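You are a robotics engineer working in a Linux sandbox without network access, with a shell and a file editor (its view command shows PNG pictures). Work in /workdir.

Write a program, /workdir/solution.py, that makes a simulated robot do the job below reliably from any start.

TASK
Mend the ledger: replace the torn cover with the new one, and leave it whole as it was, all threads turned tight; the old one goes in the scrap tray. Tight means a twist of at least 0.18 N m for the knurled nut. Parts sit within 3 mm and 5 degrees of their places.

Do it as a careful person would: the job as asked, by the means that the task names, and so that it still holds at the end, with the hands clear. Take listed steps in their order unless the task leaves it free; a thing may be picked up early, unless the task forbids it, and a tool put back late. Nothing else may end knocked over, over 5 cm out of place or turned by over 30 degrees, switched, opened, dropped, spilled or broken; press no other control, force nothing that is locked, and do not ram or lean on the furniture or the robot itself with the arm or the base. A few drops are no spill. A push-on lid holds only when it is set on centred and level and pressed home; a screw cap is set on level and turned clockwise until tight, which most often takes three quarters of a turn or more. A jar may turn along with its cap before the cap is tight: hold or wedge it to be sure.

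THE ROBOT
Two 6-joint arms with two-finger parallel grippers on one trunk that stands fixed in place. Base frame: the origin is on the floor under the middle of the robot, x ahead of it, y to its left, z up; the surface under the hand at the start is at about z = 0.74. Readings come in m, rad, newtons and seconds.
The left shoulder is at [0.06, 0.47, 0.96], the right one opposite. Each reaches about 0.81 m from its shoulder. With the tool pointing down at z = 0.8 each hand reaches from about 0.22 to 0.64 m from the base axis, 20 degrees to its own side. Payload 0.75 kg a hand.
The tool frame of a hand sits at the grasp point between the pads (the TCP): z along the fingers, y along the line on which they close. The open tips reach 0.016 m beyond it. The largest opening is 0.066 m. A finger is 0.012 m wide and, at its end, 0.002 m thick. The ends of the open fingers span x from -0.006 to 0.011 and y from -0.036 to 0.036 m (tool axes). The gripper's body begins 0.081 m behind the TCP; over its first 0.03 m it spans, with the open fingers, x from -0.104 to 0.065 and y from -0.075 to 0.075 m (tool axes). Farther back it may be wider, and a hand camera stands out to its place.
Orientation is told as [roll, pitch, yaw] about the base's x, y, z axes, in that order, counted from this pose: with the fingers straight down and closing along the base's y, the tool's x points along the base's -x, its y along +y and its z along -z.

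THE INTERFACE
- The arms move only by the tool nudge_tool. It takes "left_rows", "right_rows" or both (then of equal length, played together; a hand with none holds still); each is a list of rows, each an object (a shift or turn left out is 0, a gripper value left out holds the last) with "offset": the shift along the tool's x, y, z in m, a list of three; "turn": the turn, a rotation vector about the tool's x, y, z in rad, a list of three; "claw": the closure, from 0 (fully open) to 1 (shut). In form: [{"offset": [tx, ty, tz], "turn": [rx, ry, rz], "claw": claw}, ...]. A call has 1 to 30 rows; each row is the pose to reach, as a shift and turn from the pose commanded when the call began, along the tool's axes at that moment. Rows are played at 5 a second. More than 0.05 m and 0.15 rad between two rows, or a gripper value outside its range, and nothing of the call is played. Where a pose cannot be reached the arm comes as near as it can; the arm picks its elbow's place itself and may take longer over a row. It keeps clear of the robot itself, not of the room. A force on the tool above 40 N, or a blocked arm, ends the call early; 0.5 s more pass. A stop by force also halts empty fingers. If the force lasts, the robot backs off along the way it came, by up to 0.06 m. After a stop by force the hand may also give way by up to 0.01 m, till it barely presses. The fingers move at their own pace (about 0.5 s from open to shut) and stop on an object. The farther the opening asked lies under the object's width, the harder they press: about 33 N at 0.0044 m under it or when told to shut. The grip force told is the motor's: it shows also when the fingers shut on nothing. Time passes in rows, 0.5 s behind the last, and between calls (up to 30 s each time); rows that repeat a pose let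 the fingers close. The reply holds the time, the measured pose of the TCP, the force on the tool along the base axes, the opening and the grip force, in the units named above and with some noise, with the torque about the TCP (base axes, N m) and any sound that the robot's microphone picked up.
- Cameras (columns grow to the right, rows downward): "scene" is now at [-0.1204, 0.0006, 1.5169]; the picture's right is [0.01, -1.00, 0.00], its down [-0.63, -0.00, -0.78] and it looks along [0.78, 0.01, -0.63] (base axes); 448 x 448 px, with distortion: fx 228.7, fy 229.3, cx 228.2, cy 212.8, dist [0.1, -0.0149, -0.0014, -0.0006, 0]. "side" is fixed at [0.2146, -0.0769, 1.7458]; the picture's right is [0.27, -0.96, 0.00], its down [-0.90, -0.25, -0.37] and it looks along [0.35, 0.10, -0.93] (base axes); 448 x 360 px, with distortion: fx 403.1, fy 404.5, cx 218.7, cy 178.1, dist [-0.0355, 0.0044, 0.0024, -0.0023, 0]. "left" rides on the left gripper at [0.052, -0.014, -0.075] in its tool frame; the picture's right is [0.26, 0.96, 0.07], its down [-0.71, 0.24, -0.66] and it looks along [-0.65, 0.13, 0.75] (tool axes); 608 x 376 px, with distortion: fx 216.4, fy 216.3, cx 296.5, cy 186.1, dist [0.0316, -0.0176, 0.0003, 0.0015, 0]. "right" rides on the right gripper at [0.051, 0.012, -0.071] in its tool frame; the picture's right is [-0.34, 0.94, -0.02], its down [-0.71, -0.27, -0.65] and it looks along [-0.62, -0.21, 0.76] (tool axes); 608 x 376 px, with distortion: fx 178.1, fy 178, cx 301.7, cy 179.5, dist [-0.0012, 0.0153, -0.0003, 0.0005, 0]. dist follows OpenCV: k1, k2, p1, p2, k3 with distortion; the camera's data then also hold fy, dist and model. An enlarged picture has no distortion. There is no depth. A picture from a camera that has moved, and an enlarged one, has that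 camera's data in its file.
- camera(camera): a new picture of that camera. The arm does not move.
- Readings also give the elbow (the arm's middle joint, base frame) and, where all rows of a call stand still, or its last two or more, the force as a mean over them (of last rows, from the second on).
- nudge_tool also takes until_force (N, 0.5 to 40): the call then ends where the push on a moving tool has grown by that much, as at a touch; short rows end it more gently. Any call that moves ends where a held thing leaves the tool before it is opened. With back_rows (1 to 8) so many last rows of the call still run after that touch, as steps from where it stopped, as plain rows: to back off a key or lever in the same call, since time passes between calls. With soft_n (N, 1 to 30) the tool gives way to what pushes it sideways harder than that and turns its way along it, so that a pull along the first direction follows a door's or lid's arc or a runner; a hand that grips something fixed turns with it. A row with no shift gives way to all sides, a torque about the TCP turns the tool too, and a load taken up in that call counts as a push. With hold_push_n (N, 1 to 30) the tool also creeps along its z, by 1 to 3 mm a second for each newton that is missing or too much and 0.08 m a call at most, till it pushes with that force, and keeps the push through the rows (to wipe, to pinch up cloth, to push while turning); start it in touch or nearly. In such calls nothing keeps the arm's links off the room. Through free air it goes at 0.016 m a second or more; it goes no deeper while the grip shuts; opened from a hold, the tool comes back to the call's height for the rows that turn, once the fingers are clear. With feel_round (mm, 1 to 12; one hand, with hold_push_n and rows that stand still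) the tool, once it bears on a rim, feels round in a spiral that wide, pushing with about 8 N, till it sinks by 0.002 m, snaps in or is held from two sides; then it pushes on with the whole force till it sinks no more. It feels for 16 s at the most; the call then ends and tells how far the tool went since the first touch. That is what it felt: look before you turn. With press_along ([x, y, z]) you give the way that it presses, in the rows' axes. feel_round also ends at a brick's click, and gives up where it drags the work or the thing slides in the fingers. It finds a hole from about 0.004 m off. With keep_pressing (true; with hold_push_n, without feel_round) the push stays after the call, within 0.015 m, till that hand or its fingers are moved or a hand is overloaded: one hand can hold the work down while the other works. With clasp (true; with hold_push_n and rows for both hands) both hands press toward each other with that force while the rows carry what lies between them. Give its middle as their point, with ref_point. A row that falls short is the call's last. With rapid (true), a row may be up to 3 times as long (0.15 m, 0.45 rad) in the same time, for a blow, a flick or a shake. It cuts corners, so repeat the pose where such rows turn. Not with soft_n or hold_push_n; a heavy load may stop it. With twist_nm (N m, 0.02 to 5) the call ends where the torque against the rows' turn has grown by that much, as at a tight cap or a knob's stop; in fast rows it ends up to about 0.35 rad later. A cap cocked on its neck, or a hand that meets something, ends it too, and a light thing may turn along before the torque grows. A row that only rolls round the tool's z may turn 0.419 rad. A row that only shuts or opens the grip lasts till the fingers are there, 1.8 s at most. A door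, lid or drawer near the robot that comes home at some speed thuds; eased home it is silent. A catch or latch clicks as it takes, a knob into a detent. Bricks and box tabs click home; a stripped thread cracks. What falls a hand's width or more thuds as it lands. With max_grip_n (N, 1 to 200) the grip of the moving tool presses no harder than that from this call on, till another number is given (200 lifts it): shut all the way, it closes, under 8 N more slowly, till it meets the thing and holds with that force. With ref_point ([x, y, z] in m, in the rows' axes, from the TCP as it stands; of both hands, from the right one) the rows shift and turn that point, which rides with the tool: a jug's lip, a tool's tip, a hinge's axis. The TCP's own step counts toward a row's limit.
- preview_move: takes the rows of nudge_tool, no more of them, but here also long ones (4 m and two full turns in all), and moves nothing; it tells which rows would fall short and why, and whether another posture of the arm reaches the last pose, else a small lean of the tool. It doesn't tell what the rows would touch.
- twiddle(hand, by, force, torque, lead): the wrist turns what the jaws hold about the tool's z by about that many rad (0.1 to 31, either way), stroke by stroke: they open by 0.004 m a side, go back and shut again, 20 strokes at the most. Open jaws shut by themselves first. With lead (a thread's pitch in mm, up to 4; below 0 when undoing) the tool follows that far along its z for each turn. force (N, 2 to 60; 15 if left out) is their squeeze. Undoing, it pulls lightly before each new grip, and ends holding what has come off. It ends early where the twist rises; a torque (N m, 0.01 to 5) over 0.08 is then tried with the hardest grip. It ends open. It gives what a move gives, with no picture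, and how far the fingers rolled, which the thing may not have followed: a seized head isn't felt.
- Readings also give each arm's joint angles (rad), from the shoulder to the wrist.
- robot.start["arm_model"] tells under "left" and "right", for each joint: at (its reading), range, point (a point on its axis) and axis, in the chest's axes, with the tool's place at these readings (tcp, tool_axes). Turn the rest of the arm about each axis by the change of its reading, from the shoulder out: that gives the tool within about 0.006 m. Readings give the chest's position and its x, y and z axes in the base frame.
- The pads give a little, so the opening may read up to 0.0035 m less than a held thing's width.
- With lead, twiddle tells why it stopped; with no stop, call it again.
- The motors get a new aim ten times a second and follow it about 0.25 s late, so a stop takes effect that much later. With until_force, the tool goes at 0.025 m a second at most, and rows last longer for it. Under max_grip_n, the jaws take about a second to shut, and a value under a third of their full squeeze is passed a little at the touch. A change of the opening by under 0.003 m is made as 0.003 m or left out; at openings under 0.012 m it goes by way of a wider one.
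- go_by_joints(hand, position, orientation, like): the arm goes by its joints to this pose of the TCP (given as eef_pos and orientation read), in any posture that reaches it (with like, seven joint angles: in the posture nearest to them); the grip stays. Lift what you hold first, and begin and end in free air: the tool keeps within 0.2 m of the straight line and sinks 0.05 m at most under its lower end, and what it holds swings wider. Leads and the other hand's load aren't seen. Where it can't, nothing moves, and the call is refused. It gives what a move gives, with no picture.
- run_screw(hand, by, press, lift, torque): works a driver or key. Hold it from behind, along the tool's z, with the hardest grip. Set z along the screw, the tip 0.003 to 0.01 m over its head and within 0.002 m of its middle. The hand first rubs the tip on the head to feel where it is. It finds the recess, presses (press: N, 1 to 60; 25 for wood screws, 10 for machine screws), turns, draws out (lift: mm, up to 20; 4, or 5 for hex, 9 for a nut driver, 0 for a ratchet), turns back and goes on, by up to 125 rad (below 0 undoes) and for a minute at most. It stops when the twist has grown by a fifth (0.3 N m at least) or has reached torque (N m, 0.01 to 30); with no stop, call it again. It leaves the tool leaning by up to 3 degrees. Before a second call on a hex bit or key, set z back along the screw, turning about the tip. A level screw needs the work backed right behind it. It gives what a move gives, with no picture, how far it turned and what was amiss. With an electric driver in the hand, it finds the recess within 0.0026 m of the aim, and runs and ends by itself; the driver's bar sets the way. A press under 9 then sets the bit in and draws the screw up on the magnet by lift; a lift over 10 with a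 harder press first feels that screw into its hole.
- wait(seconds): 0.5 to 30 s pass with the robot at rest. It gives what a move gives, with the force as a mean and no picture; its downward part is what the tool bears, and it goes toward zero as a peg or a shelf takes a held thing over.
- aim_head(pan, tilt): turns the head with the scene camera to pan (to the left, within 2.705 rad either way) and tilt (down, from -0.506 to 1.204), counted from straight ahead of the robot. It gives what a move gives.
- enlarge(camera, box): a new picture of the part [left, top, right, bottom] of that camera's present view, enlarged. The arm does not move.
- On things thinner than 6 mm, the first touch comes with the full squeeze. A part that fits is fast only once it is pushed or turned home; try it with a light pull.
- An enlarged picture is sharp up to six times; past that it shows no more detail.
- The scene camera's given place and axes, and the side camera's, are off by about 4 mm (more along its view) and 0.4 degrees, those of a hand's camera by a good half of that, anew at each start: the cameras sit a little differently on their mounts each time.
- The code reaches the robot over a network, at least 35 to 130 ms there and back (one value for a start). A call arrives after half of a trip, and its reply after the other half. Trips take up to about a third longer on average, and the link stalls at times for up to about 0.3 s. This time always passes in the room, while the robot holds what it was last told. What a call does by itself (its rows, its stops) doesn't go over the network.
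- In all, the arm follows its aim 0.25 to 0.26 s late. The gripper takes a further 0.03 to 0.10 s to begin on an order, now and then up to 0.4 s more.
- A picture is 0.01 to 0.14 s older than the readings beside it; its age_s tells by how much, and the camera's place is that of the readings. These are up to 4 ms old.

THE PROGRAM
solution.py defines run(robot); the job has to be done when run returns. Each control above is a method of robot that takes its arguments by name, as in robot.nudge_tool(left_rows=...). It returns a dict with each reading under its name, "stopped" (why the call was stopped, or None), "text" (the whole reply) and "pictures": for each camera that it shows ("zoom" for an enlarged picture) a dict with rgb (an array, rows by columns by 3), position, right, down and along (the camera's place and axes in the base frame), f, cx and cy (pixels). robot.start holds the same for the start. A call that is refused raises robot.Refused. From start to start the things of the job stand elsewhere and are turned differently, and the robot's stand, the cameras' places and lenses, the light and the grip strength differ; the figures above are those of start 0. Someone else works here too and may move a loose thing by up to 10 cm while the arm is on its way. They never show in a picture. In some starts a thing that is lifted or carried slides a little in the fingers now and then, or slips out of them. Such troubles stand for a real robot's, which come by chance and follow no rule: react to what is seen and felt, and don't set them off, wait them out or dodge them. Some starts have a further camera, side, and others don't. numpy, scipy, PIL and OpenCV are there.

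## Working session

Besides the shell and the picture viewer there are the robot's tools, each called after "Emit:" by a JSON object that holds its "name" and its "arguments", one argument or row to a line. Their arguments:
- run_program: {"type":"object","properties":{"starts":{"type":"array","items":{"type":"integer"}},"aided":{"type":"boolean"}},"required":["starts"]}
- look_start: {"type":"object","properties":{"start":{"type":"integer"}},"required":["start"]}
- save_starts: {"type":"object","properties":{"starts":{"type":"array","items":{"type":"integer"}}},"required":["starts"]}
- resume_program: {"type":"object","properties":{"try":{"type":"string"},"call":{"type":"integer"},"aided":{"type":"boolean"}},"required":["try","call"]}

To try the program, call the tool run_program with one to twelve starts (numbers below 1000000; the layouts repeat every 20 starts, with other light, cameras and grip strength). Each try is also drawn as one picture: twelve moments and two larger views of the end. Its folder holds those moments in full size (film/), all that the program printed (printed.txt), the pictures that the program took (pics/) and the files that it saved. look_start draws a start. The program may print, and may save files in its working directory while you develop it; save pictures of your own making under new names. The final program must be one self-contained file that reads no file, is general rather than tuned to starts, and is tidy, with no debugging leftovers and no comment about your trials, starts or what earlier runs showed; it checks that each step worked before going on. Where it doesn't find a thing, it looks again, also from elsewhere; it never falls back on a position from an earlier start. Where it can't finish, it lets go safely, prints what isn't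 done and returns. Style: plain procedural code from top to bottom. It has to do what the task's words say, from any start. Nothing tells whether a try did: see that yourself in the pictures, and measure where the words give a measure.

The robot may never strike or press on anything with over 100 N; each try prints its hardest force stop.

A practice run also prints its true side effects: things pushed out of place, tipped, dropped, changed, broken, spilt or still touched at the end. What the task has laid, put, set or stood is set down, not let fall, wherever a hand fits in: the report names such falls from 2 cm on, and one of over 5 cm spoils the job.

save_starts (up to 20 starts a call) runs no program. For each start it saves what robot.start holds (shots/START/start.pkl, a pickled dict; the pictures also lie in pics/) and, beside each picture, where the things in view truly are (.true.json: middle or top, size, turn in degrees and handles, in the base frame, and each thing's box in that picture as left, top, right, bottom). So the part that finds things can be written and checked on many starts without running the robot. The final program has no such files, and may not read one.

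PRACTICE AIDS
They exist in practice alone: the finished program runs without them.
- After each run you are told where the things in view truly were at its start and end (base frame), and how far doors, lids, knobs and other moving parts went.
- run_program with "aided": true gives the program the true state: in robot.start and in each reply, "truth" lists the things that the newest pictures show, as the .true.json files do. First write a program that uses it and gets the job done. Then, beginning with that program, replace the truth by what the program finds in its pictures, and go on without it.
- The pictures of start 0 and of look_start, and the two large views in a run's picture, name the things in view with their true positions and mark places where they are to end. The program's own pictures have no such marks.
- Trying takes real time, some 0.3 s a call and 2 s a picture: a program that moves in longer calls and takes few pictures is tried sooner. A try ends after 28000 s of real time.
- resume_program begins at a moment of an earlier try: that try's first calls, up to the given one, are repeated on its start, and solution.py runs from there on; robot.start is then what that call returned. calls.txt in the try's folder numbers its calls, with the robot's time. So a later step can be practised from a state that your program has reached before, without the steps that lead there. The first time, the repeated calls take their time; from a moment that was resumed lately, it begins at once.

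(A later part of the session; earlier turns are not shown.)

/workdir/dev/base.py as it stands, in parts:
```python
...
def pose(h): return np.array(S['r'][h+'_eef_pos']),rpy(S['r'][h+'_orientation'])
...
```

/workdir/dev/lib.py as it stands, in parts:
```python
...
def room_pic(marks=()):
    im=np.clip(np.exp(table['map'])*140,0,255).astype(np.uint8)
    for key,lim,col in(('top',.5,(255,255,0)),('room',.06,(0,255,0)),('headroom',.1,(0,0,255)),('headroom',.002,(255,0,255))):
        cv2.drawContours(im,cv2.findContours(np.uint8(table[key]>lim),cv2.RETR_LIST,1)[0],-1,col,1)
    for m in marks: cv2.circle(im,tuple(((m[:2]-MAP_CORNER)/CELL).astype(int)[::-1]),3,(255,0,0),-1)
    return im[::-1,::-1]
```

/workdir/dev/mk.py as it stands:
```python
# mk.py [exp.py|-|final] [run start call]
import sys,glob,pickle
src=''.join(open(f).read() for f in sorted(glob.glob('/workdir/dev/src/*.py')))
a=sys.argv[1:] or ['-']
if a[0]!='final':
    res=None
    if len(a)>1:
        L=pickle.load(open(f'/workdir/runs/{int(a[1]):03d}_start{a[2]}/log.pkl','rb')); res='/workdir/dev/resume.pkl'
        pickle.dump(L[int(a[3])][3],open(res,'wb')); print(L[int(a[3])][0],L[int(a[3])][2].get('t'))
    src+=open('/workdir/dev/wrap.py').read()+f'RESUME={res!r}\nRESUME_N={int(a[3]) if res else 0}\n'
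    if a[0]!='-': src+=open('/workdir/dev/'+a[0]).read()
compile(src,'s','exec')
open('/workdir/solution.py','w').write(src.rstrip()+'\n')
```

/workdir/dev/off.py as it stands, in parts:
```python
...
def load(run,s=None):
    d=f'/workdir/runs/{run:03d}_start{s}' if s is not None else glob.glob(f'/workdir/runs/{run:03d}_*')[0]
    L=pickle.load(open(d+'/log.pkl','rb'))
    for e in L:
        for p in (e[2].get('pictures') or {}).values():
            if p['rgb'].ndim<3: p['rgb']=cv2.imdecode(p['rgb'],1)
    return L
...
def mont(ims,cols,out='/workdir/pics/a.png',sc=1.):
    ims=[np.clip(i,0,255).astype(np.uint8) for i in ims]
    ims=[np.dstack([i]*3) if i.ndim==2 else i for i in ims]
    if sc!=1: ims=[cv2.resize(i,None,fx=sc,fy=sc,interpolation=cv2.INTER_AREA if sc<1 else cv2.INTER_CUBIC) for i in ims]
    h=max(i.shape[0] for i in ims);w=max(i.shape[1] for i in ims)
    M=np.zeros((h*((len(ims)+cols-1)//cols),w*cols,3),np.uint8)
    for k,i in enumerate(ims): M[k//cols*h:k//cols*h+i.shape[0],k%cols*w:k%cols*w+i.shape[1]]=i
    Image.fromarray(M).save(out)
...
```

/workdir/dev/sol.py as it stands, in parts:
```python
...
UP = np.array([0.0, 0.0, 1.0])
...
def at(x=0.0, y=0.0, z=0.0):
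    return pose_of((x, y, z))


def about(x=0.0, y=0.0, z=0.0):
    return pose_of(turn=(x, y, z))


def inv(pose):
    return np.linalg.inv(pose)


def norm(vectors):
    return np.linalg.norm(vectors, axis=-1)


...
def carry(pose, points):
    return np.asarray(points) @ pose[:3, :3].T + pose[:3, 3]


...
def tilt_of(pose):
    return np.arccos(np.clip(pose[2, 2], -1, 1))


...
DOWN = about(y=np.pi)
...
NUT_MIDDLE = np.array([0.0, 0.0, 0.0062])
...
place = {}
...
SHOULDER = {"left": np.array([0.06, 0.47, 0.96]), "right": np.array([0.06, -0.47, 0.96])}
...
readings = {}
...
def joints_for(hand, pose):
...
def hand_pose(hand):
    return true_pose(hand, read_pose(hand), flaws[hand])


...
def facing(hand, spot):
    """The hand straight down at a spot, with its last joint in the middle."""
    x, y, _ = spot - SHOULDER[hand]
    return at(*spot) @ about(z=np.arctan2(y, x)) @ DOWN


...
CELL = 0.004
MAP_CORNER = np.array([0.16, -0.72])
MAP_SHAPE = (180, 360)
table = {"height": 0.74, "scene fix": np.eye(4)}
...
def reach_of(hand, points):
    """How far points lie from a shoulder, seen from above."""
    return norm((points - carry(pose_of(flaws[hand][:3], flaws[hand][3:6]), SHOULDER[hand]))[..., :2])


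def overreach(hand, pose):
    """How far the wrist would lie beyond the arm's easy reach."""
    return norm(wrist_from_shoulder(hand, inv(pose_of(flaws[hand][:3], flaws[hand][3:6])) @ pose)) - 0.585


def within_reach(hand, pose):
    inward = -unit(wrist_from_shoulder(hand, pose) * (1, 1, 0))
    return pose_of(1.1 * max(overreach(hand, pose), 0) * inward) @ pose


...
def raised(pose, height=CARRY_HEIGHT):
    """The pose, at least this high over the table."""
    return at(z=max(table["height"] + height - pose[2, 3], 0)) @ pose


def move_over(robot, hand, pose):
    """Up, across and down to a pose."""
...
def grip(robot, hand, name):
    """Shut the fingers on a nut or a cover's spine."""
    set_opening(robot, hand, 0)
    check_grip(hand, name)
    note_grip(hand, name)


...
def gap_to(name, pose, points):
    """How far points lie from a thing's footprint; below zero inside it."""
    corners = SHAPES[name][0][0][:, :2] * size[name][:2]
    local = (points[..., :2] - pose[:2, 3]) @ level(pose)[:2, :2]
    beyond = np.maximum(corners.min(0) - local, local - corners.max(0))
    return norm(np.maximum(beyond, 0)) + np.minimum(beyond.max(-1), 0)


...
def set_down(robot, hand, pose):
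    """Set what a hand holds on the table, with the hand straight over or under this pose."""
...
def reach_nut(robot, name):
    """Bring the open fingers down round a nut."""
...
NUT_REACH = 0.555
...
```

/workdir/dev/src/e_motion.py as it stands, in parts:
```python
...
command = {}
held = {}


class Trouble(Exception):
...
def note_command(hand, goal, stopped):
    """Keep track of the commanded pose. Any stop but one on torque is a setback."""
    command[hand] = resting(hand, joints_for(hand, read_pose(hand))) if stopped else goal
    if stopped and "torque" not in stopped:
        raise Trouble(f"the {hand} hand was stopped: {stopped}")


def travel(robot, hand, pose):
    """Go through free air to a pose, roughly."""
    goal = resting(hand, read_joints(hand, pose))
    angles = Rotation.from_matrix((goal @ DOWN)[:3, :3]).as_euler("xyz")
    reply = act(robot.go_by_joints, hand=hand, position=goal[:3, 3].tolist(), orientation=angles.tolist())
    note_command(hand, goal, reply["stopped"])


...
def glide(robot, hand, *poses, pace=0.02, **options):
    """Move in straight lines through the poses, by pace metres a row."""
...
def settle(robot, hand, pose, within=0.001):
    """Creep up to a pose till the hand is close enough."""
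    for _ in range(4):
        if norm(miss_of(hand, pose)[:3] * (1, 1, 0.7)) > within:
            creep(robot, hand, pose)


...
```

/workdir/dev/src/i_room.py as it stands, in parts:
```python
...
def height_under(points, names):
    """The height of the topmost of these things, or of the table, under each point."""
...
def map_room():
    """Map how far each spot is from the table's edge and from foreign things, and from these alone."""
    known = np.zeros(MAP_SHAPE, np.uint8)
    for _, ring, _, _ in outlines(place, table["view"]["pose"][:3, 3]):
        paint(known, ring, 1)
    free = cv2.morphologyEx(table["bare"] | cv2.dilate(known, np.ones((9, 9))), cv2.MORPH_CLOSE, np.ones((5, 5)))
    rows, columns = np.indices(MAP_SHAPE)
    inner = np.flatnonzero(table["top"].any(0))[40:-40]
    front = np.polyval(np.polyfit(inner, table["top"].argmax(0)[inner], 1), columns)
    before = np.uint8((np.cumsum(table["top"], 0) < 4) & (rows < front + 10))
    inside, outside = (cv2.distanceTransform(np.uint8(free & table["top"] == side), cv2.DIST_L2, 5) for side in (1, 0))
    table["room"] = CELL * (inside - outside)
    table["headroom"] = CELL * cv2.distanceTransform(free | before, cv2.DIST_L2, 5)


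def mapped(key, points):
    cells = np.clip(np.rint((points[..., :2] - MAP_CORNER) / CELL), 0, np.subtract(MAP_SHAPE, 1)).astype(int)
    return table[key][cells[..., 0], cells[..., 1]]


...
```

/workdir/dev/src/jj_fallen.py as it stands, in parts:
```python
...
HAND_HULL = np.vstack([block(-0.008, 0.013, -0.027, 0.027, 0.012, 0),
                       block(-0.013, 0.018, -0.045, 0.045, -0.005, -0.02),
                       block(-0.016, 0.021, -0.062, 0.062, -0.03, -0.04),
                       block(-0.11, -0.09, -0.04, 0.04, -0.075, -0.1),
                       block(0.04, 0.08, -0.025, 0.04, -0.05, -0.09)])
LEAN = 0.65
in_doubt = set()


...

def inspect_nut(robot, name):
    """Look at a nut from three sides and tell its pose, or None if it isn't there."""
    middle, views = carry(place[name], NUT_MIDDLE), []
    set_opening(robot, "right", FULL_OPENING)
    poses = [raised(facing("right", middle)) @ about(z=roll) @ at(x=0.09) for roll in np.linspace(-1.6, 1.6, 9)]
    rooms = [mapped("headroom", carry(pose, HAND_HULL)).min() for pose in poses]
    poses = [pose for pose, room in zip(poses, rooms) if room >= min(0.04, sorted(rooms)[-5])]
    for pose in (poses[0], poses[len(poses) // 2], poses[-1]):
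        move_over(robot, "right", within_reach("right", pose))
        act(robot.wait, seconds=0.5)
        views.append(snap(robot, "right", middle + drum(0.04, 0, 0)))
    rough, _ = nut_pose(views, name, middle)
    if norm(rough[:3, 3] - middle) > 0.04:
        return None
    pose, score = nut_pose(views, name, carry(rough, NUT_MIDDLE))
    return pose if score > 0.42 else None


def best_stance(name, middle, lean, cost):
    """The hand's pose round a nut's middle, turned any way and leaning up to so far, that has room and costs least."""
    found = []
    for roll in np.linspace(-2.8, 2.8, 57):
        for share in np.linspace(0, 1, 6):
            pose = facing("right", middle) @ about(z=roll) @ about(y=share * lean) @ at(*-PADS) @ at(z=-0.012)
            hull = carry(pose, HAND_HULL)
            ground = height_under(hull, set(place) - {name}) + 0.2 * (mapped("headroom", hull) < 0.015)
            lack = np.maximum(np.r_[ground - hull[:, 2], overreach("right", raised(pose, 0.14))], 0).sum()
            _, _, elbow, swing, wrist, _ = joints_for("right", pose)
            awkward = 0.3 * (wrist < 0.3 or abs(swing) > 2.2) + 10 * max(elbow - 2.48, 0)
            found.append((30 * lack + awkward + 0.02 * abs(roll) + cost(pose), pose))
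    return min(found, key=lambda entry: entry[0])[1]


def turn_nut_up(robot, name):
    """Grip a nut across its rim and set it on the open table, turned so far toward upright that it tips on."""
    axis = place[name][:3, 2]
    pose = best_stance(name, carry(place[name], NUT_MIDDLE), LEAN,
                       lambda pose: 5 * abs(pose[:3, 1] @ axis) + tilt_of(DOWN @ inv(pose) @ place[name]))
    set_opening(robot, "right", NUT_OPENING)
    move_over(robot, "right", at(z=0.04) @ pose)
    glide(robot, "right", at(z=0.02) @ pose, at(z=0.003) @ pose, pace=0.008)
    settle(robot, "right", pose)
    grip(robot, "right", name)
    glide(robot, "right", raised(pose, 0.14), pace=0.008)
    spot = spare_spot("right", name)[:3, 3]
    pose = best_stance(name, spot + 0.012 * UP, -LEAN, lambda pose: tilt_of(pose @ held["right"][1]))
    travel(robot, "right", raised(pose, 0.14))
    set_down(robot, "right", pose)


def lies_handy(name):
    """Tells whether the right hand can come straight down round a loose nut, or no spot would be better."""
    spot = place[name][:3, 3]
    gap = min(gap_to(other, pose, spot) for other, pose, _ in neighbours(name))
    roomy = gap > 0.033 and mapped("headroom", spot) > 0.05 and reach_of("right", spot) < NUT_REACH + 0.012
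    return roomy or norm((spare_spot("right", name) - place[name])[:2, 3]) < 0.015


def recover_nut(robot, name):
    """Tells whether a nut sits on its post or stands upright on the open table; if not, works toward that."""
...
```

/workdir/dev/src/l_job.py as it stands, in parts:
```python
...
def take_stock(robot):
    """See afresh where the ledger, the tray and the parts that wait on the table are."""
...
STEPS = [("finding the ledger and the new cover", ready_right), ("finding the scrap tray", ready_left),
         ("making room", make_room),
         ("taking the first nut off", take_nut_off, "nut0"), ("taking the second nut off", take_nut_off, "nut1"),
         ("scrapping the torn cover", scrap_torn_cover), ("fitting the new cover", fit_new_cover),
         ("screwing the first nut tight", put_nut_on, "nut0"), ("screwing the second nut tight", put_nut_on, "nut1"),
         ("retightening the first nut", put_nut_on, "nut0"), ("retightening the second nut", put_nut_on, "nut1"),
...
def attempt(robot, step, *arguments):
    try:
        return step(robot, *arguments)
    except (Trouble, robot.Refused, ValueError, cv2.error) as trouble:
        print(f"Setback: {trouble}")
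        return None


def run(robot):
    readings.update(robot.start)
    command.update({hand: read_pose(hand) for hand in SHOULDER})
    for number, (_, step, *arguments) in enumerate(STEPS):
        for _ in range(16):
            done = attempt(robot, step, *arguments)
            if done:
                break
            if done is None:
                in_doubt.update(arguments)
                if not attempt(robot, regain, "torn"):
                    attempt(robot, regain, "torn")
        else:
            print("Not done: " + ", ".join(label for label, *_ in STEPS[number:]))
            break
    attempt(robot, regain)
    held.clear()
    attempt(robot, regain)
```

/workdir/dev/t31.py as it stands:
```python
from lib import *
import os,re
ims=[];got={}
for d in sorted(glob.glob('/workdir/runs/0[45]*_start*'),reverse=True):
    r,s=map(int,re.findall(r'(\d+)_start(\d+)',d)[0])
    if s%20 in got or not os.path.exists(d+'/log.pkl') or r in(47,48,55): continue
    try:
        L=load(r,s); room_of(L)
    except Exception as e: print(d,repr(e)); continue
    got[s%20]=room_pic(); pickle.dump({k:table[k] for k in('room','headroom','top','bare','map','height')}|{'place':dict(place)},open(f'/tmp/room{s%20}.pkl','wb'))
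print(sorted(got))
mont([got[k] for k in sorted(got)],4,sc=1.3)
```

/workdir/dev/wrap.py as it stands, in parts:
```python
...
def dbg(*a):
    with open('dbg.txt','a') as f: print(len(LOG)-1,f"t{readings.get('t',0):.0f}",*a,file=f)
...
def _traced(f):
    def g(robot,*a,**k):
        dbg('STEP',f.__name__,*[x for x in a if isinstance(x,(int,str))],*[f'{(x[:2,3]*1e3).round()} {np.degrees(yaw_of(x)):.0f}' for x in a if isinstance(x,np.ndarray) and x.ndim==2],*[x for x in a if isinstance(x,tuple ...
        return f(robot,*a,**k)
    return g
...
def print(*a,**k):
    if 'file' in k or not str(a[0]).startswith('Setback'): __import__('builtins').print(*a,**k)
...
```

View /workdir/pics/a.png

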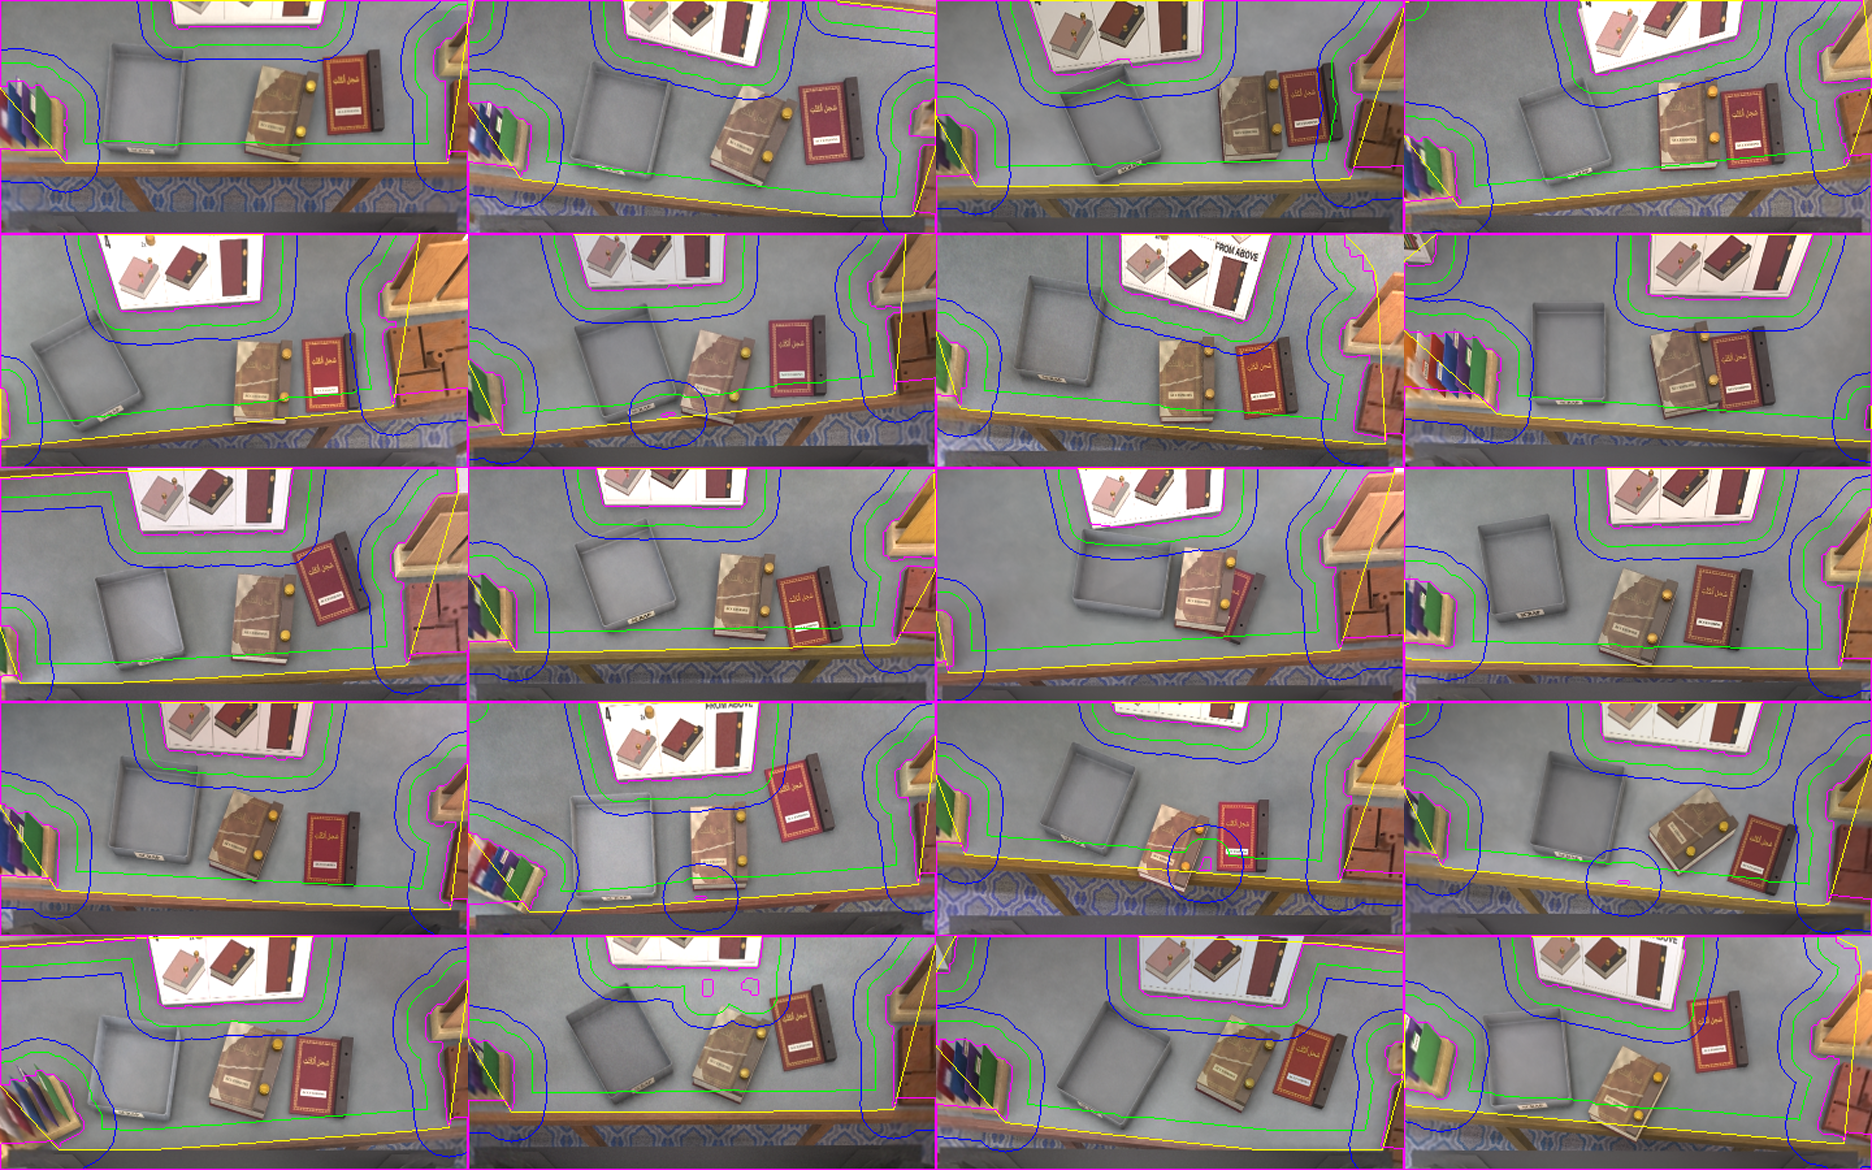

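```bash
cd /workdir/dev; cat > ed.py <<'E'
def sub(f,a,b):
    f='/workdir/dev/src/'+f; s=open(f).read(); assert s.count(a)==1,(f,a,s.count(a)); open(f,'w').write(s.replace(a,b))
E
python - <<'E'
from ed import sub
sub('i_room.py','''    table["headroom"] = CELL * cv2.distanceTransform(free | before, cv2.DIST_L2, 5)
''','''    _, patches, stats, _ = cv2.connectedComponentsWithStats(1 - (free | before))
    bulky = (patches > 0) & (stats[patches, cv2.CC_STAT_AREA] > 150)
    table["headroom"] = CELL * cv2.distanceTransform(np.uint8(~bulky), cv2.DIST_L2, 5)
''')
sub('i_room.py','and from these alone."""','and from the bulky ones alone."""')
sub('jj_fallen.py','''LEAN = 0.65
''','''LEAN = 0.65
TALL = 0.178
''')
sub('jj_fallen.py','''def inspect_nut(robot, name):
    """Look at a nut from three sides and tell its pose, or None if it isn't there."""
''','''def intrusion(name, pose, margin):
    """How deep the hand in this pose would reach into the things round a nut; foreign ones count as tall."""
    hull = carry(pose, HAND_HULL)
    foreign = table["height"] + TALL * (mapped("headroom", hull) < margin)
    return np.maximum(np.maximum(height_under(hull, set(place) - {name}), foreign) - hull[:, 2], 0).sum()


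def inspect_nut(robot, name):
    """Look at a nut from three free sides, or else from high up, and tell its pose, or None if it isn't there."""
''')
sub('jj_fallen.py','''    rooms = [mapped("headroom", carry(pose, HAND_HULL)).min() for pose in poses]
    poses = [pose for pose, room in zip(poses, rooms) if room >= min(0.04, sorted(rooms)[-5])]
''','''    free = [pose for pose in poses if not intrusion(name, within_reach("right", pose), 0.025)]
    poses = free if len(free) > 2 else [raised(pose, TALL + 0.04) for pose in poses[2:-2]]
''')
sub('jj_fallen.py','''            hull = carry(pose, HAND_HULL)
            ground = height_under(hull, set(place) - {name}) + 0.2 * (mapped("headroom", hull) < 0.015)
            lack = np.maximum(np.r_[ground - hull[:, 2], overreach("right", raised(pose, 0.14))], 0).sum()
''','''            lack = intrusion(name, pose, 0.015) + max(overreach("right", raised(pose, 0.14)), 0)
''')
sub('jj_fallen.py','''    roomy = gap > 0.033 and mapped("headroom", spot) > 0.05 and reach_of("right", spot) < NUT_REACH + 0.012
''','''    headroom = mapped("headroom", carry(facing("right", spot), HAND_HULL)).min()
    roomy = gap > 0.033 and headroom > 0.01 and reach_of("right", spot) < NUT_REACH + 0.012
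''')
E
python t31.py; cat > t32.py <<'E'
from lib import *
readings['right_joint angles']=[0,0,0,1,0,1,0]
rng=np.random.default_rng(int(sys.argv[1]) if len(sys.argv)>1 else 0)
ims=[]
for k in (2,4,6,8,10,14,3,13):
    R=pickle.load(open(f'/tmp/room{k}.pkl','rb')); place.clear(); place.update(R.pop('place')); table.update(R)
    place['new']=place.pop('torn')
    X,Y=np.indices(MAP_SHAPE); P=np.dstack([X*CELL+MAP_CORNER[0],Y*CELL+MAP_CORNER[1],0*X+table['height']])
    park=np.uint8((table['headroom']>.1)&(table['room']>.06)&(reach_of('right',P)<.525)&(reach_of('right',P)>.25))
    near=cv2.distanceTransform(1-park,cv2.DIST_L2,5)*CELL<.1
    C=P[near&(table['headroom']>.018)&(table['headroom']<.04)&(table['room']>.018)&(P[...,0]>.5)]
    for p in C[rng.choice(len(C),3)]:
        place['nut1']=at(*p); middle=carry(place['nut1'],NUT_MIDDLE)
        poses = [raised(facing("right", middle)) @ about(z=roll) @ at(x=0.09) for roll in np.linspace(-1.6, 1.6, 9)]
        free = [pose for pose in poses if not intrusion('nut1', within_reach("right", pose), 0.025)]
        st=best_stance('nut1',middle,LEAN,lambda pose: 5*abs(pose[2,1])+tilt_of(DOWN@inv(pose)@place['nut1']))
        print(k,p[:2],len(free),round(intrusion('nut1',st,.015),3),round(tilt_of(st@DOWN),2),joints_for('right',st)[3:].round(1))
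        im=cv2.resize(room_pic()[::-1,::-1],None,fx=4,fy=4,interpolation=cv2.INTER_CUBIC)
        px=lambda q:(((q[...,:2]-MAP_CORNER)/CELL+.5)*4).astype(np.int32)[...,::-1]
        cv2.circle(im,tuple(px(p)),13,(255,200,0),-1)
        for f in free: cv2.circle(im,tuple(px(f[:3,3])),4,(255,0,0),-1)
        for b in carry(st,HAND_HULL).reshape(-1,8,3): cv2.polylines(im,[cv2.convexHull(px(b).copy())],True,(0,255,255),1)
        u,v=px(p); im=np.pad(im,((200,200),(200,200),(0,0)))[v+50:v+350,u+50:u+350]
        ims.append(im[::-1,::-1])
mont(ims,6)
E
python t32.py
```

```text
[0, 1, 2, 3, 4, 5, 6, 7, 8, 9, 10, 11, 12, 13, 14, 15, 16, 17, 18, 19]
2 [ 0.632 -0.528] 3 0.076 0.65 [-0.7  1.1 -1.3]
2 [ 0.596 -0.536] 3 0.076 0.65 [-0.6  1.4 -1.1]
2 [ 0.58  -0.556] 3 0.969 0.65 [-0.7  1.2 -1.1]
4 [ 0.544 -0.436] 3 0.076 0.65 [-0.6  1.4 -0.8]
4 [ 0.552 -0.444] 3 0.317 0.65 [-0.6  1.3 -0.9]
4 [ 0.508 -0.436] 3 0.076 0.65 [-0.6  1.3 -0.8]
6 [ 0.524 -0.508] 5 0.076 0.65 [-0.8  1.  -1. ]
6 [ 0.508 -0.516] 4 0.076 0.65 [-1.1  0.7 -0.9]
6 [ 0.556 -0.508] 5 0.317 0.65 [-0.6  1.3 -0.9]
8 [ 0.608 -0.46 ] 3 0.076 0.65 [-0.7  1.3 -1.1]
8 [ 0.584 -0.464] 4 0.152 0.65 [-0.6  1.3 -1. ]
8 [ 0.624 -0.468] 3 0.076 0.65 [-0.5  1.9 -1. ]
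10 [ 0.564 -0.44 ] 4 0.0 0.52 [-0.8  0.7 -1.4]
10 [ 0.58  -0.444] 4 0.001 0.65 [-0.9  0.9 -1.2]
10 [ 0.64  -0.428] 4 0.076 0.65 [-0.7  1.3 -1.3]
14 [ 0.608 -0.516] 3 0.076 0.65 [-0.7  1.3 -1.1]
14 [ 0.592 -0.516] 3 0.152 0.65 [-0.7  1.3 -1.1]
14 [ 0.58 -0.52] 3 0.317 0.65 [-0.7  1.2 -1. ]
3 [ 0.6  -0.58] 4 1.194 0.65 [-1.2  0.4 -1.4]
3 [ 0.652 -0.54 ] 4 0.242 0.65 [-0.7  1.4 -1.3]
3 [ 0.556 -0.58 ] 4 0.076 0.65 [-0.9  0.9 -1.1]
13 [ 0.62  -0.568] 5 0.076 0.65 [-0.7  1.3 -1.2]
13 [ 0.596 -0.58 ] 4 0.076 0.65 [-0.7  1.1 -1.2]
13 [ 0.504 -0.628] 4 0.483 0.65 [-0.9  0.8 -1. ]
```

View /workdir/pics/a.png

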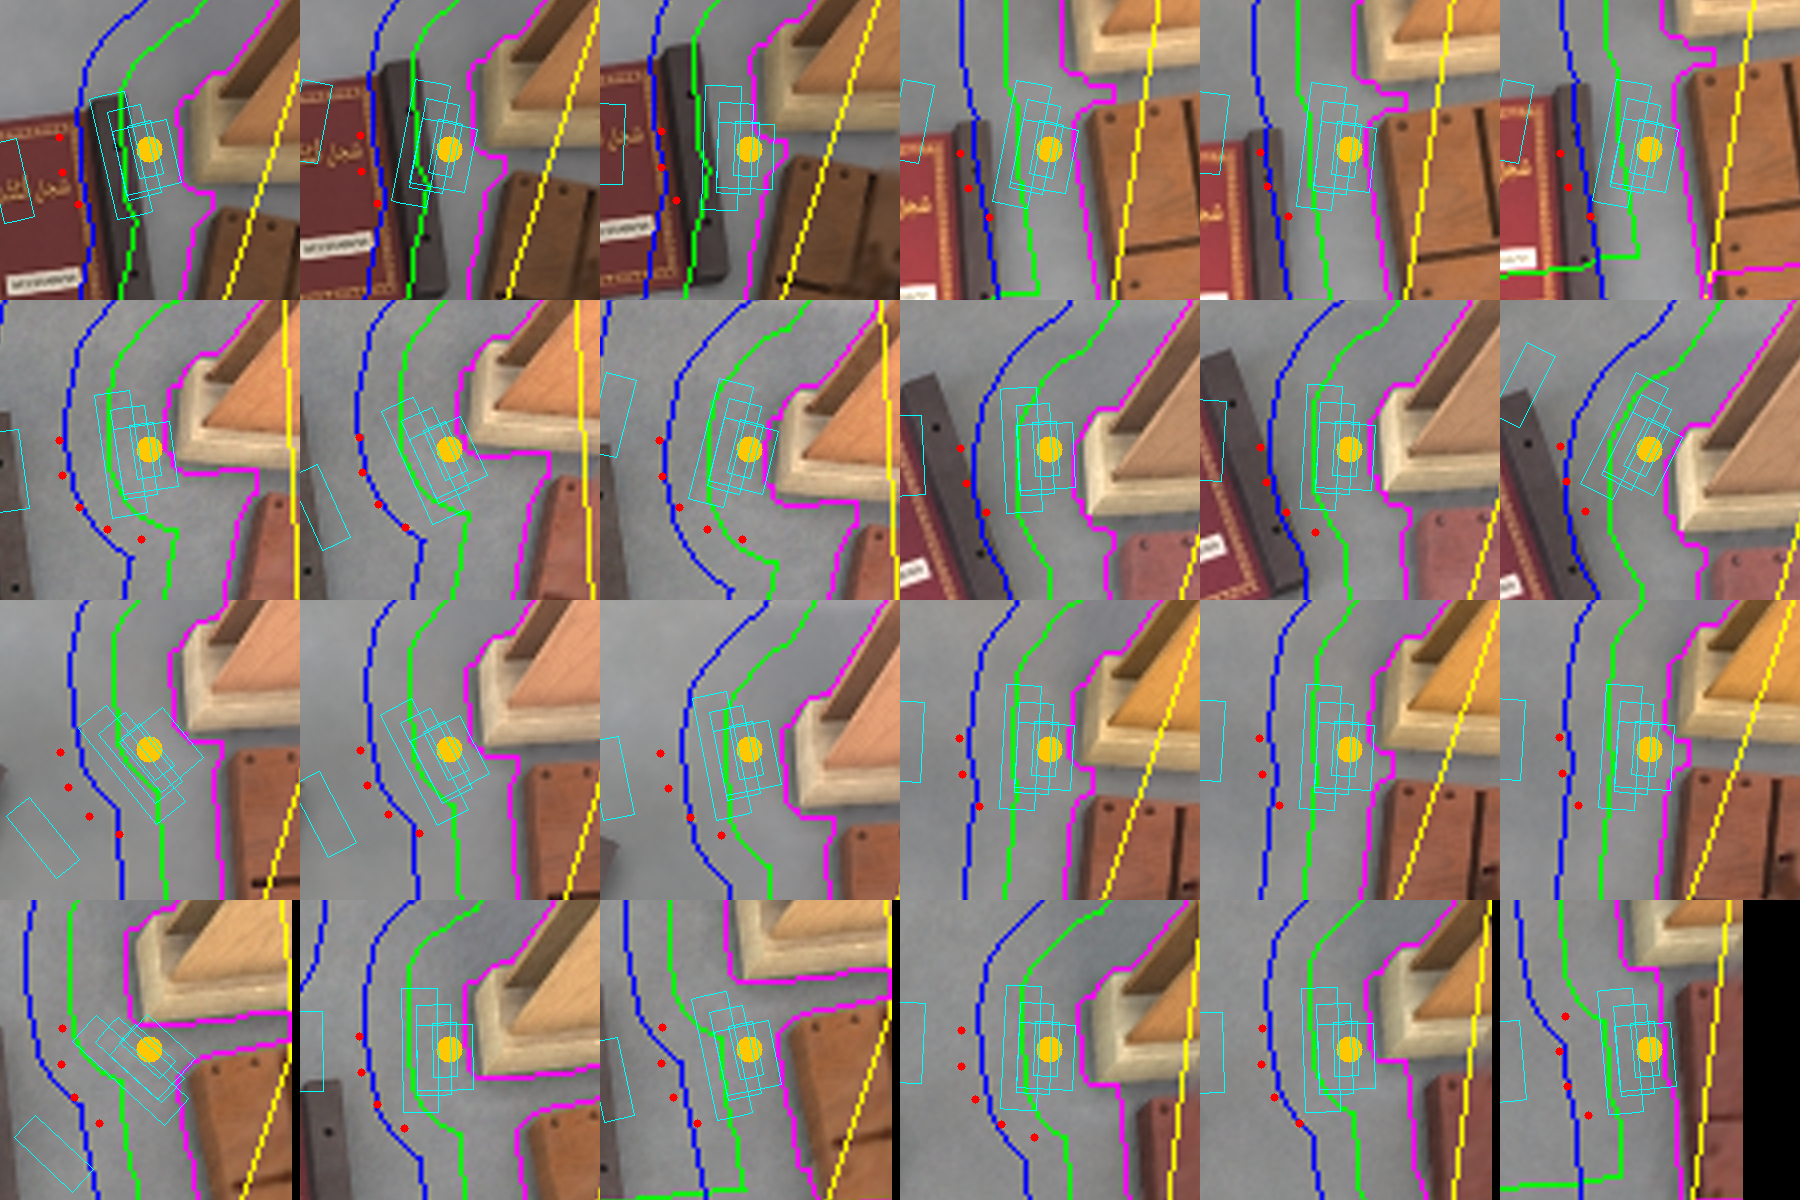

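```bash
cd /workdir/dev; python - <<'E'
from ed import sub
sub('jj_fallen.py','''    foreign = table["height"] + TALL * (mapped("headroom", hull) < margin)
''','''    foreign = table["height"] + np.interp(mapped("headroom", hull) - margin, (0, 0.01), (TALL, 0))
''')
sub('jj_fallen.py','def intrusion(name, pose, margin):','def intrusion(name, pose, margin=0.0):')
sub('jj_fallen.py','within_reach("right", pose), 0.025)]','within_reach("right", pose), 0.012)]')
sub('jj_fallen.py','intrusion(name, pose, 0.015) +','intrusion(name, pose) +')
sub('jj_fallen.py','''def best_stance(name, middle, lean, cost):
    """The hand's pose round a nut's middle, turned any way and leaning up to so far, that has room and costs least."""''','''def best_stance(name, middle, leans, cost):
    """The hand's pose round a nut's middle, turned any way and at one of the leans, that has room and costs least."""''')
sub('jj_fallen.py','''        for share in np.linspace(0, 1, 6):
            pose = facing("right", middle) @ about(z=roll) @ about(y=share * lean) @''','''        for lean in leans:
            pose = facing("right", middle) @ about(z=roll) @ about(y=lean) @''')
sub('jj_fallen.py','LEAN = 0.65\n','LEANS = 0.13 * np.arange(-5, 6)\n')
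sub('jj_fallen.py','NUT_MIDDLE), LEAN,\n','NUT_MIDDLE), LEANS[LEANS >= 0],\n')
sub('jj_fallen.py','0.012 * UP, -LEAN, lambda','0.012 * UP, LEANS, lambda')
sub('jj_fallen.py','''    move_over(robot, "right", at(z=0.04) @ pose)
''','''    travel(robot, "right", within_reach("right", raised(pose, TALL + 0.02)))
    move_over(robot, "right", at(z=0.04) @ pose)
''')
sub('e_motion.py','''held = {}
''','''held = {}
knocks = []
''')
sub('e_motion.py','''    if stopped and "torque" not in stopped:
''','''    if stopped and "force" in stopped:
        knocks.append(hand)
    if stopped and "torque" not in stopped:
''')
sub('l_job.py','''def run(robot):''','''def see_through(robot, step, *arguments):
    """Repeat a step till it is done; give up after many tries, or once the hands have met something three times."""
    knocks.clear()
    for _ in range(16):
        done = attempt(robot, step, *arguments)
        if done is None:
            in_doubt.update(arguments)
            if not attempt(robot, regain, "torn"):
                attempt(robot, regain, "torn")
        if done or len(knocks) >= 3:
            break
    return done


def run(robot):''')
sub('l_job.py','''    for number, (_, step, *arguments) in enumerate(STEPS):
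        for _ in range(16):
            done = attempt(robot, step, *arguments)
            if done:
                break
            if done is None:
                in_doubt.update(arguments)
                if not attempt(robot, regain, "torn"):
                    attempt(robot, regain, "torn")
        else:
''','''    for number, (_, *step) in enumerate(STEPS):
        if not see_through(robot, *step):
''')
sub('l_job.py','''    held.clear()
    attempt(robot, regain)
''','''    held.clear()
    attempt(robot, regain)
    for hand in SHOULDER:
        attempt(robot, park, hand)
''')
E
cat ../runs/0[345]*/dbg.txt | grep STOP | sed -E 's/^[0-9]+ t[0-9]+ //; s/[0-9.]+/N/g' | sort | uniq -c | sort -rn | cut -c1-220 | head
cat > exp_near.py <<'E'

_rng=np.random.default_rng(5)
def stage(robot,name):
    take_stock(robot)
    if name in in_doubt and not recover_nut(robot,name): return False
    X,Y=np.indices(MAP_SHAPE); P=np.dstack([X*CELL+MAP_CORNER[0],Y*CELL+MAP_CORNER[1],0*X+table['height']])
    pk=np.uint8((table['headroom']>.1)&(table['room']>.06)&(reach_of('right',P)<.525)&(reach_of('right',P)>.25))
    near=cv2.distanceTransform(1-pk,cv2.DIST_L2,5)*CELL<.11
    ok=near&(table['headroom']>.018)&(table['headroom']<.055)&(table['room']>.018)&(P[...,0]>.48)&(gap_to('ledger',place['ledger'],P)>.04)
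    for o in('nut0','nut1'): ok&=norm(P-place[o][:3,3])>.05
    C=P[ok]; p=C[_rng.integers(len(C))]; dbg('STAGE',p,mapped('headroom',p))
    pose=best_stance(name,carry(place[name],NUT_MIDDLE),[0.52],lambda pose:0)
    reach_nut(robot,name); glide(robot,'right',raised(hand_pose('right')))
    pose=best_stance(name,carry(place[name],NUT_MIDDLE),[0.52],lambda pose:0)
    move_over(robot,"right",at(z=0.04)@pose); glide(robot,"right",at(z=0.02)@pose,at(z=0.003)@pose,pace=0.008); settle(robot,"right",pose)
    grip(robot,"right",name); glide(robot,"right",raised(pose,0.14),pace=0.008)
    pose=best_stance(name,p+0.008*UP,LEANS,lambda pose: tilt_of(pose@held["right"][1]))
    travel(robot,'right',within_reach('right',raised(pose,0.22))); travel(robot,"right",raised(pose,0.14)); set_down(robot,"right",pose)
    in_doubt.add(name); dbg('STAGED')
    return True
STEPS[8:8]=[('stage',stage,'nut1'),('recover',_traced(take_nut_off),'nut1')]*4
E
python mk.py exp_near.py; cat d.sh s.sh
```

```text
     47 STOP row N (right hand): the held thing left the toolN
      9 STOP row N (right hand): the torque grew by the amount askedN
      1 STOP row N (right hand): the force on the tool passed its limit at N N (the readings are from after the stop)N
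      1 STOP row N (left hand): the held thing left the toolN
      1 STOP ght hand): the held thing left the toolN
      1 STOP ght hand): the force on the tool passed its limit at N N (the readings are from after the stop)N
#!/bin/bash
# d.sh run start first last : condensed dbg
awk -v a=$3 -v b=$4 '$1>=a && $1<=b' /workdir/runs/$(printf %03d $1)_start$2/dbg.txt | awk '{k=$1" "$3" "$4; if(k!=p && last!="") print last; p=k; last=$0} END{print last}' | sed -E 's/ t[0-9]+ +/ /; s/\[ +/[/g; s/ +/ /g' | cut -c1-150
#!/bin/bash
# s.sh run [starts]: short summary
r=$(printf %03d $1); shift
for d in $(if [ $# = 0 ]; then ls -d /workdir/runs/${r}_*; else for s in $@; do echo /workdir/runs/${r}_start$s; done; fi); do echo -n "== ${d##*start}: "
grep -E 'STEP (shift|slide|turn|recover|fetch)|STOP|END|TROU|EXC' $d/dbg.txt | grep -v injected | sed -E 's/ t[0-9]+ / /; s/STEP ([a-z]+).*/\1/; s/STOP row ([0-9]+) \(right hand\): the torque grew.*/tw\1/; s/STOP row ([0-9]+).*left the tool.*/lost\1/; s/STOP row.*force on.*/FORCE/; s/TROUBLE.*>([a-z_]+>[a-z_]+>[a-z_]+)$/T:\1/' | cut -c1-200 | tr '\n' '|'; echo; done
```

Emit:
{"name": "run_program", "arguments": {
  "starts": [324,8,10,6],
  "aided": true
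}}

```text
start 324: the program ran to its end; ended at 2053 s after 1463 calls; force stops 0; side effects: none; picture: runs/060_start324/film.png
truly, at the start (base frame, m): back board middle [0.414, -0.066, 0.775], turned -82.0 degrees; page section middle [0.415, -0.067, 0.756], turned -82.0 degrees; page section middle [0.415, -0.067, 0.765], turned -82.0 degrees; new cover middle [0.452, -0.14, 0.751], turned -73.0 degrees; knurled nut middle [0.362, -0.135, 0.803], turned -74.0 degrees; knurled nut middle [0.483, -0.119, 0.803], turned -148.0 degrees; torn cover middle [0.414, -0.066, 0.786], turned -82.0 degrees; scrap tray top [0.434, 0.426, 0.748], turned -62.0 degrees; scrap tray middle [0.434, 0.426, 0.762], turned -62.0 degrees
truly, at the end (base frame, m): back board middle [0.417, -0.066, 0.771], turned -82.0 degrees; page section middle [0.417, -0.067, 0.752], turned -82.0 degrees; page section middle [0.417, -0.067, 0.761], turned -82.0 degrees; page section middle [0.417, -0.066, 0.77], turned -82.0 degrees; new cover middle [0.418, -0.065, 0.782], turned -82.0 degrees; knurled nut middle [0.365, -0.135, 0.797], turned 128.0 degrees; knurled nut middle [0.486, -0.119, 0.797], turned 153.0 degrees; torn cover middle [0.437, 0.419, 0.756], turned 119.0 degrees; scrap tray top [0.434, 0.426, 0.748], turned -62.0 degrees; guide card middle [0.32, 0.692, 0.795], turned -84.0 degrees; guide card middle [0.316, 0.726, 0.795], turned -84.0 degrees; scrap tray middle [0.434, 0.426, 0.762], turned -62.0 degrees; guide card middle [0.313, 0.761, 0.795], turned -84.0 degrees; grooved shelf middle [0.469, -0.602, 0.764], turned -82.0 degrees; guide card middle [0.309, 0.795, 0.795], turned -84.0 degrees; guide stand middle [0.309, 0.797, 0.756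], turned -84.0 degrees

start 8: the program ran to its end; ended at 1987 s after 1479 calls; force stops 0; side effects: none; picture: runs/060_start8/film.png
truly, at the start (base frame, m): back board middle [0.427, -0.06, 0.763], turned -82.0 degrees; page section middle [0.428, -0.062, 0.743], turned -82.0 degrees; page section middle [0.428, -0.062, 0.752], turned -82.0 degrees; new cover middle [0.532, -0.136, 0.739], turned -73.0 degrees; knurled nut middle [0.372, -0.134, 0.793], turned -82.0 degrees; knurled nut middle [0.502, -0.115, 0.794], turned 54.0 degrees; torn cover middle [0.427, -0.059, 0.775], turned -82.0 degrees; scrap tray top [0.417, 0.276, 0.734], turned -77.0 degrees; scrap tray middle [0.417, 0.276, 0.746], turned -77.0 degrees
truly, at the end (base frame, m): back board middle [0.433, -0.063, 0.76], turned -82.0 degrees; page section middle [0.432, -0.064, 0.739], turned -81.0 degrees; page section middle [0.432, -0.064, 0.748], turned -81.0 degrees; page section middle [0.432, -0.064, 0.758], turned -82.0 degrees; new cover middle [0.432, -0.064, 0.771], turned -82.0 degrees; knurled nut middle [0.378, -0.139, 0.787], turned 88.0 degrees; knurled nut middle [0.507, -0.119, 0.787], turned 43.0 degrees; torn cover middle [0.422, 0.264, 0.742], turned 104.0 degrees; scrap tray top [0.417, 0.276, 0.734], turned -77.0 degrees; guide card middle [0.306, 0.67, 0.783], turned -87.0 degrees; guide card middle [0.303, 0.706, 0.783], turned -87.0 degrees; guide card middle [0.301, 0.742, 0.783], turned -87.0 degrees; grooved shelf middle [0.416, -0.647, 0.751], turned -87.0 degrees; guide card middle [0.299, 0.777, 0.783], turned -87.0 degrees; partition middle [0.573, -0.565, 0.812], turned -87.0 degrees; guide stand middle [0.299, 0.779, 0.743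], turned -87.0 degrees

start 10: the program ran to its end; ended at 1757 s after 1321 calls; force stops 0; side effects: none; picture: runs/060_start10/film.png
truly, at the start (base frame, m): back board middle [0.497, -0.111, 0.767], turned -98.0 degrees; page section middle [0.497, -0.112, 0.748], turned -98.0 degrees; page section middle [0.497, -0.112, 0.757], turned -98.0 degrees; page section middle [0.497, -0.112, 0.765], turned -98.0 degrees; new cover middle [0.476, -0.186, 0.744], turned -111.0 degrees; knurled nut middle [0.429, -0.163, 0.793], turned 135.0 degrees; knurled nut middle [0.548, -0.179, 0.794], turned 121.0 degrees; torn cover middle [0.497, -0.111, 0.777], turned -98.0 degrees; scrap tray top [0.547, 0.135, 0.74], turned 172.0 degrees; partition middle [0.619, -0.55, 0.82], turned -87.0 degrees; partition middle [0.666, -0.547, 0.82], turned -87.0 degrees; grooved shelf middle [0.464, -0.637, 0.755], turned -87.0 degrees; scrap tray middle [0.547, 0.135, 0.755], turned 172.0 degrees; partition middle [0.627, -0.687, 0.82], turned -87.0 degrees; partition stand middle [0.647, -0.618, 0.749], turned -87.0 degrees
truly, at the end (base frame, m): back board middle [0.497, -0.11, 0.763], turned -98.0 degrees; page section middle [0.496, -0.111, 0.744], turned -98.0 degrees; page section middle [0.496, -0.111, 0.753], turned -98.0 degrees; page section middle [0.496, -0.111, 0.761], turned -98.0 degrees; new cover middle [0.497, -0.111, 0.773], turned -98.0 degrees; knurled nut middle [0.43, -0.162, 0.788], turned -87.0 degrees; knurled nut middle [0.548, -0.179, 0.788], turned 57.0 degrees; torn cover middle [0.521, 0.152, 0.748], turned -8.0 degrees; scrap tray top [0.545, 0.135, 0.74], turned 172.0 degrees; guide card middle [0.357, 0.678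, 0.79], turned -87.0 degrees; guide card middle [0.355, 0.714, 0.79], turned -87.0 degrees; guide card middle [0.353, 0.751, 0.79], turned -87.0 degrees; grooved shelf middle [0.464, -0.637, 0.755], turned -87.0 degrees; guide card middle [0.351, 0.788, 0.79], turned -87.0 degrees; guide stand middle [0.35, 0.789, 0.749], turned -87.0 degrees; guide card middle [0.348, 0.824, 0.79], turned -87.0 degrees

start 6: the program ran to its end; ended at 1520 s after 1158 calls; force stops 0; side effects: none; picture: runs/060_start6/film.png
truly, at the start (base frame, m): back board middle [0.437, -0.03, 0.778], turned -74.0 degrees; page section middle [0.438, -0.032, 0.758], turned -74.0 degrees; page section middle [0.438, -0.032, 0.767], turned -74.0 degrees; page section middle [0.438, -0.031, 0.776], turned -74.0 degrees; new cover middle [0.434, -0.175, 0.755], turned -75.0 degrees; knurled nut middle [0.395, -0.107, 0.807], turned -34.0 degrees; knurled nut middle [0.514, -0.073, 0.806], turned 74.0 degrees; torn cover middle [0.437, -0.03, 0.789], turned -74.0 degrees; scrap tray top [0.567, 0.321, 0.751], turned -100.0 degrees; scrap tray middle [0.567, 0.321, 0.764], turned -100.0 degrees
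truly, at the end (base frame, m): back board middle [0.417, -0.068, 0.776], turned -87.0 degrees; page section middle [0.416, -0.069, 0.756], turned -87.0 degrees; page section middle [0.416, -0.069, 0.765], turned -87.0 degrees; page section middle [0.416, -0.069, 0.774], turned -87.0 degrees; new cover middle [0.416, -0.069, 0.786], turned -87.0 degrees; knurled nut middle [0.358, -0.135, 0.802], turned -122.0 degrees; knurled nut middle [0.618, -0.167, 0.755], turned 86.0 degrees; torn cover middle [0.569, 0.314, 0.759], turned 80.0 degrees; scrap tray top [0.567, 0.321, 0.751], turned -100.0 degrees; guide card middle [0.445, 0.643, 0.804], turned -95.0 degrees; guide card middle [0.448, 0.682, 0.804], turned -95.0 degrees; partition middle [0.527, -0.61, 0.829], turned -95.0 degrees; grooved shelf middle [0.352, -0.702, 0.768], turned -102.0 degrees; guide card middle [0.451, 0.721, 0.804], turned -95.0 degrees; partition middle [0.572, -0.615, 0.829], turned -95.0 degrees; guide card middle [0.455, 0.759, 0.804], turned -95.0 degrees
Not done: recover, stage, recover, stage, recover, stage, recover, screwing the second nut tight, retightening the first nut, retightening the second nut, putting the ledger back in its place
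```

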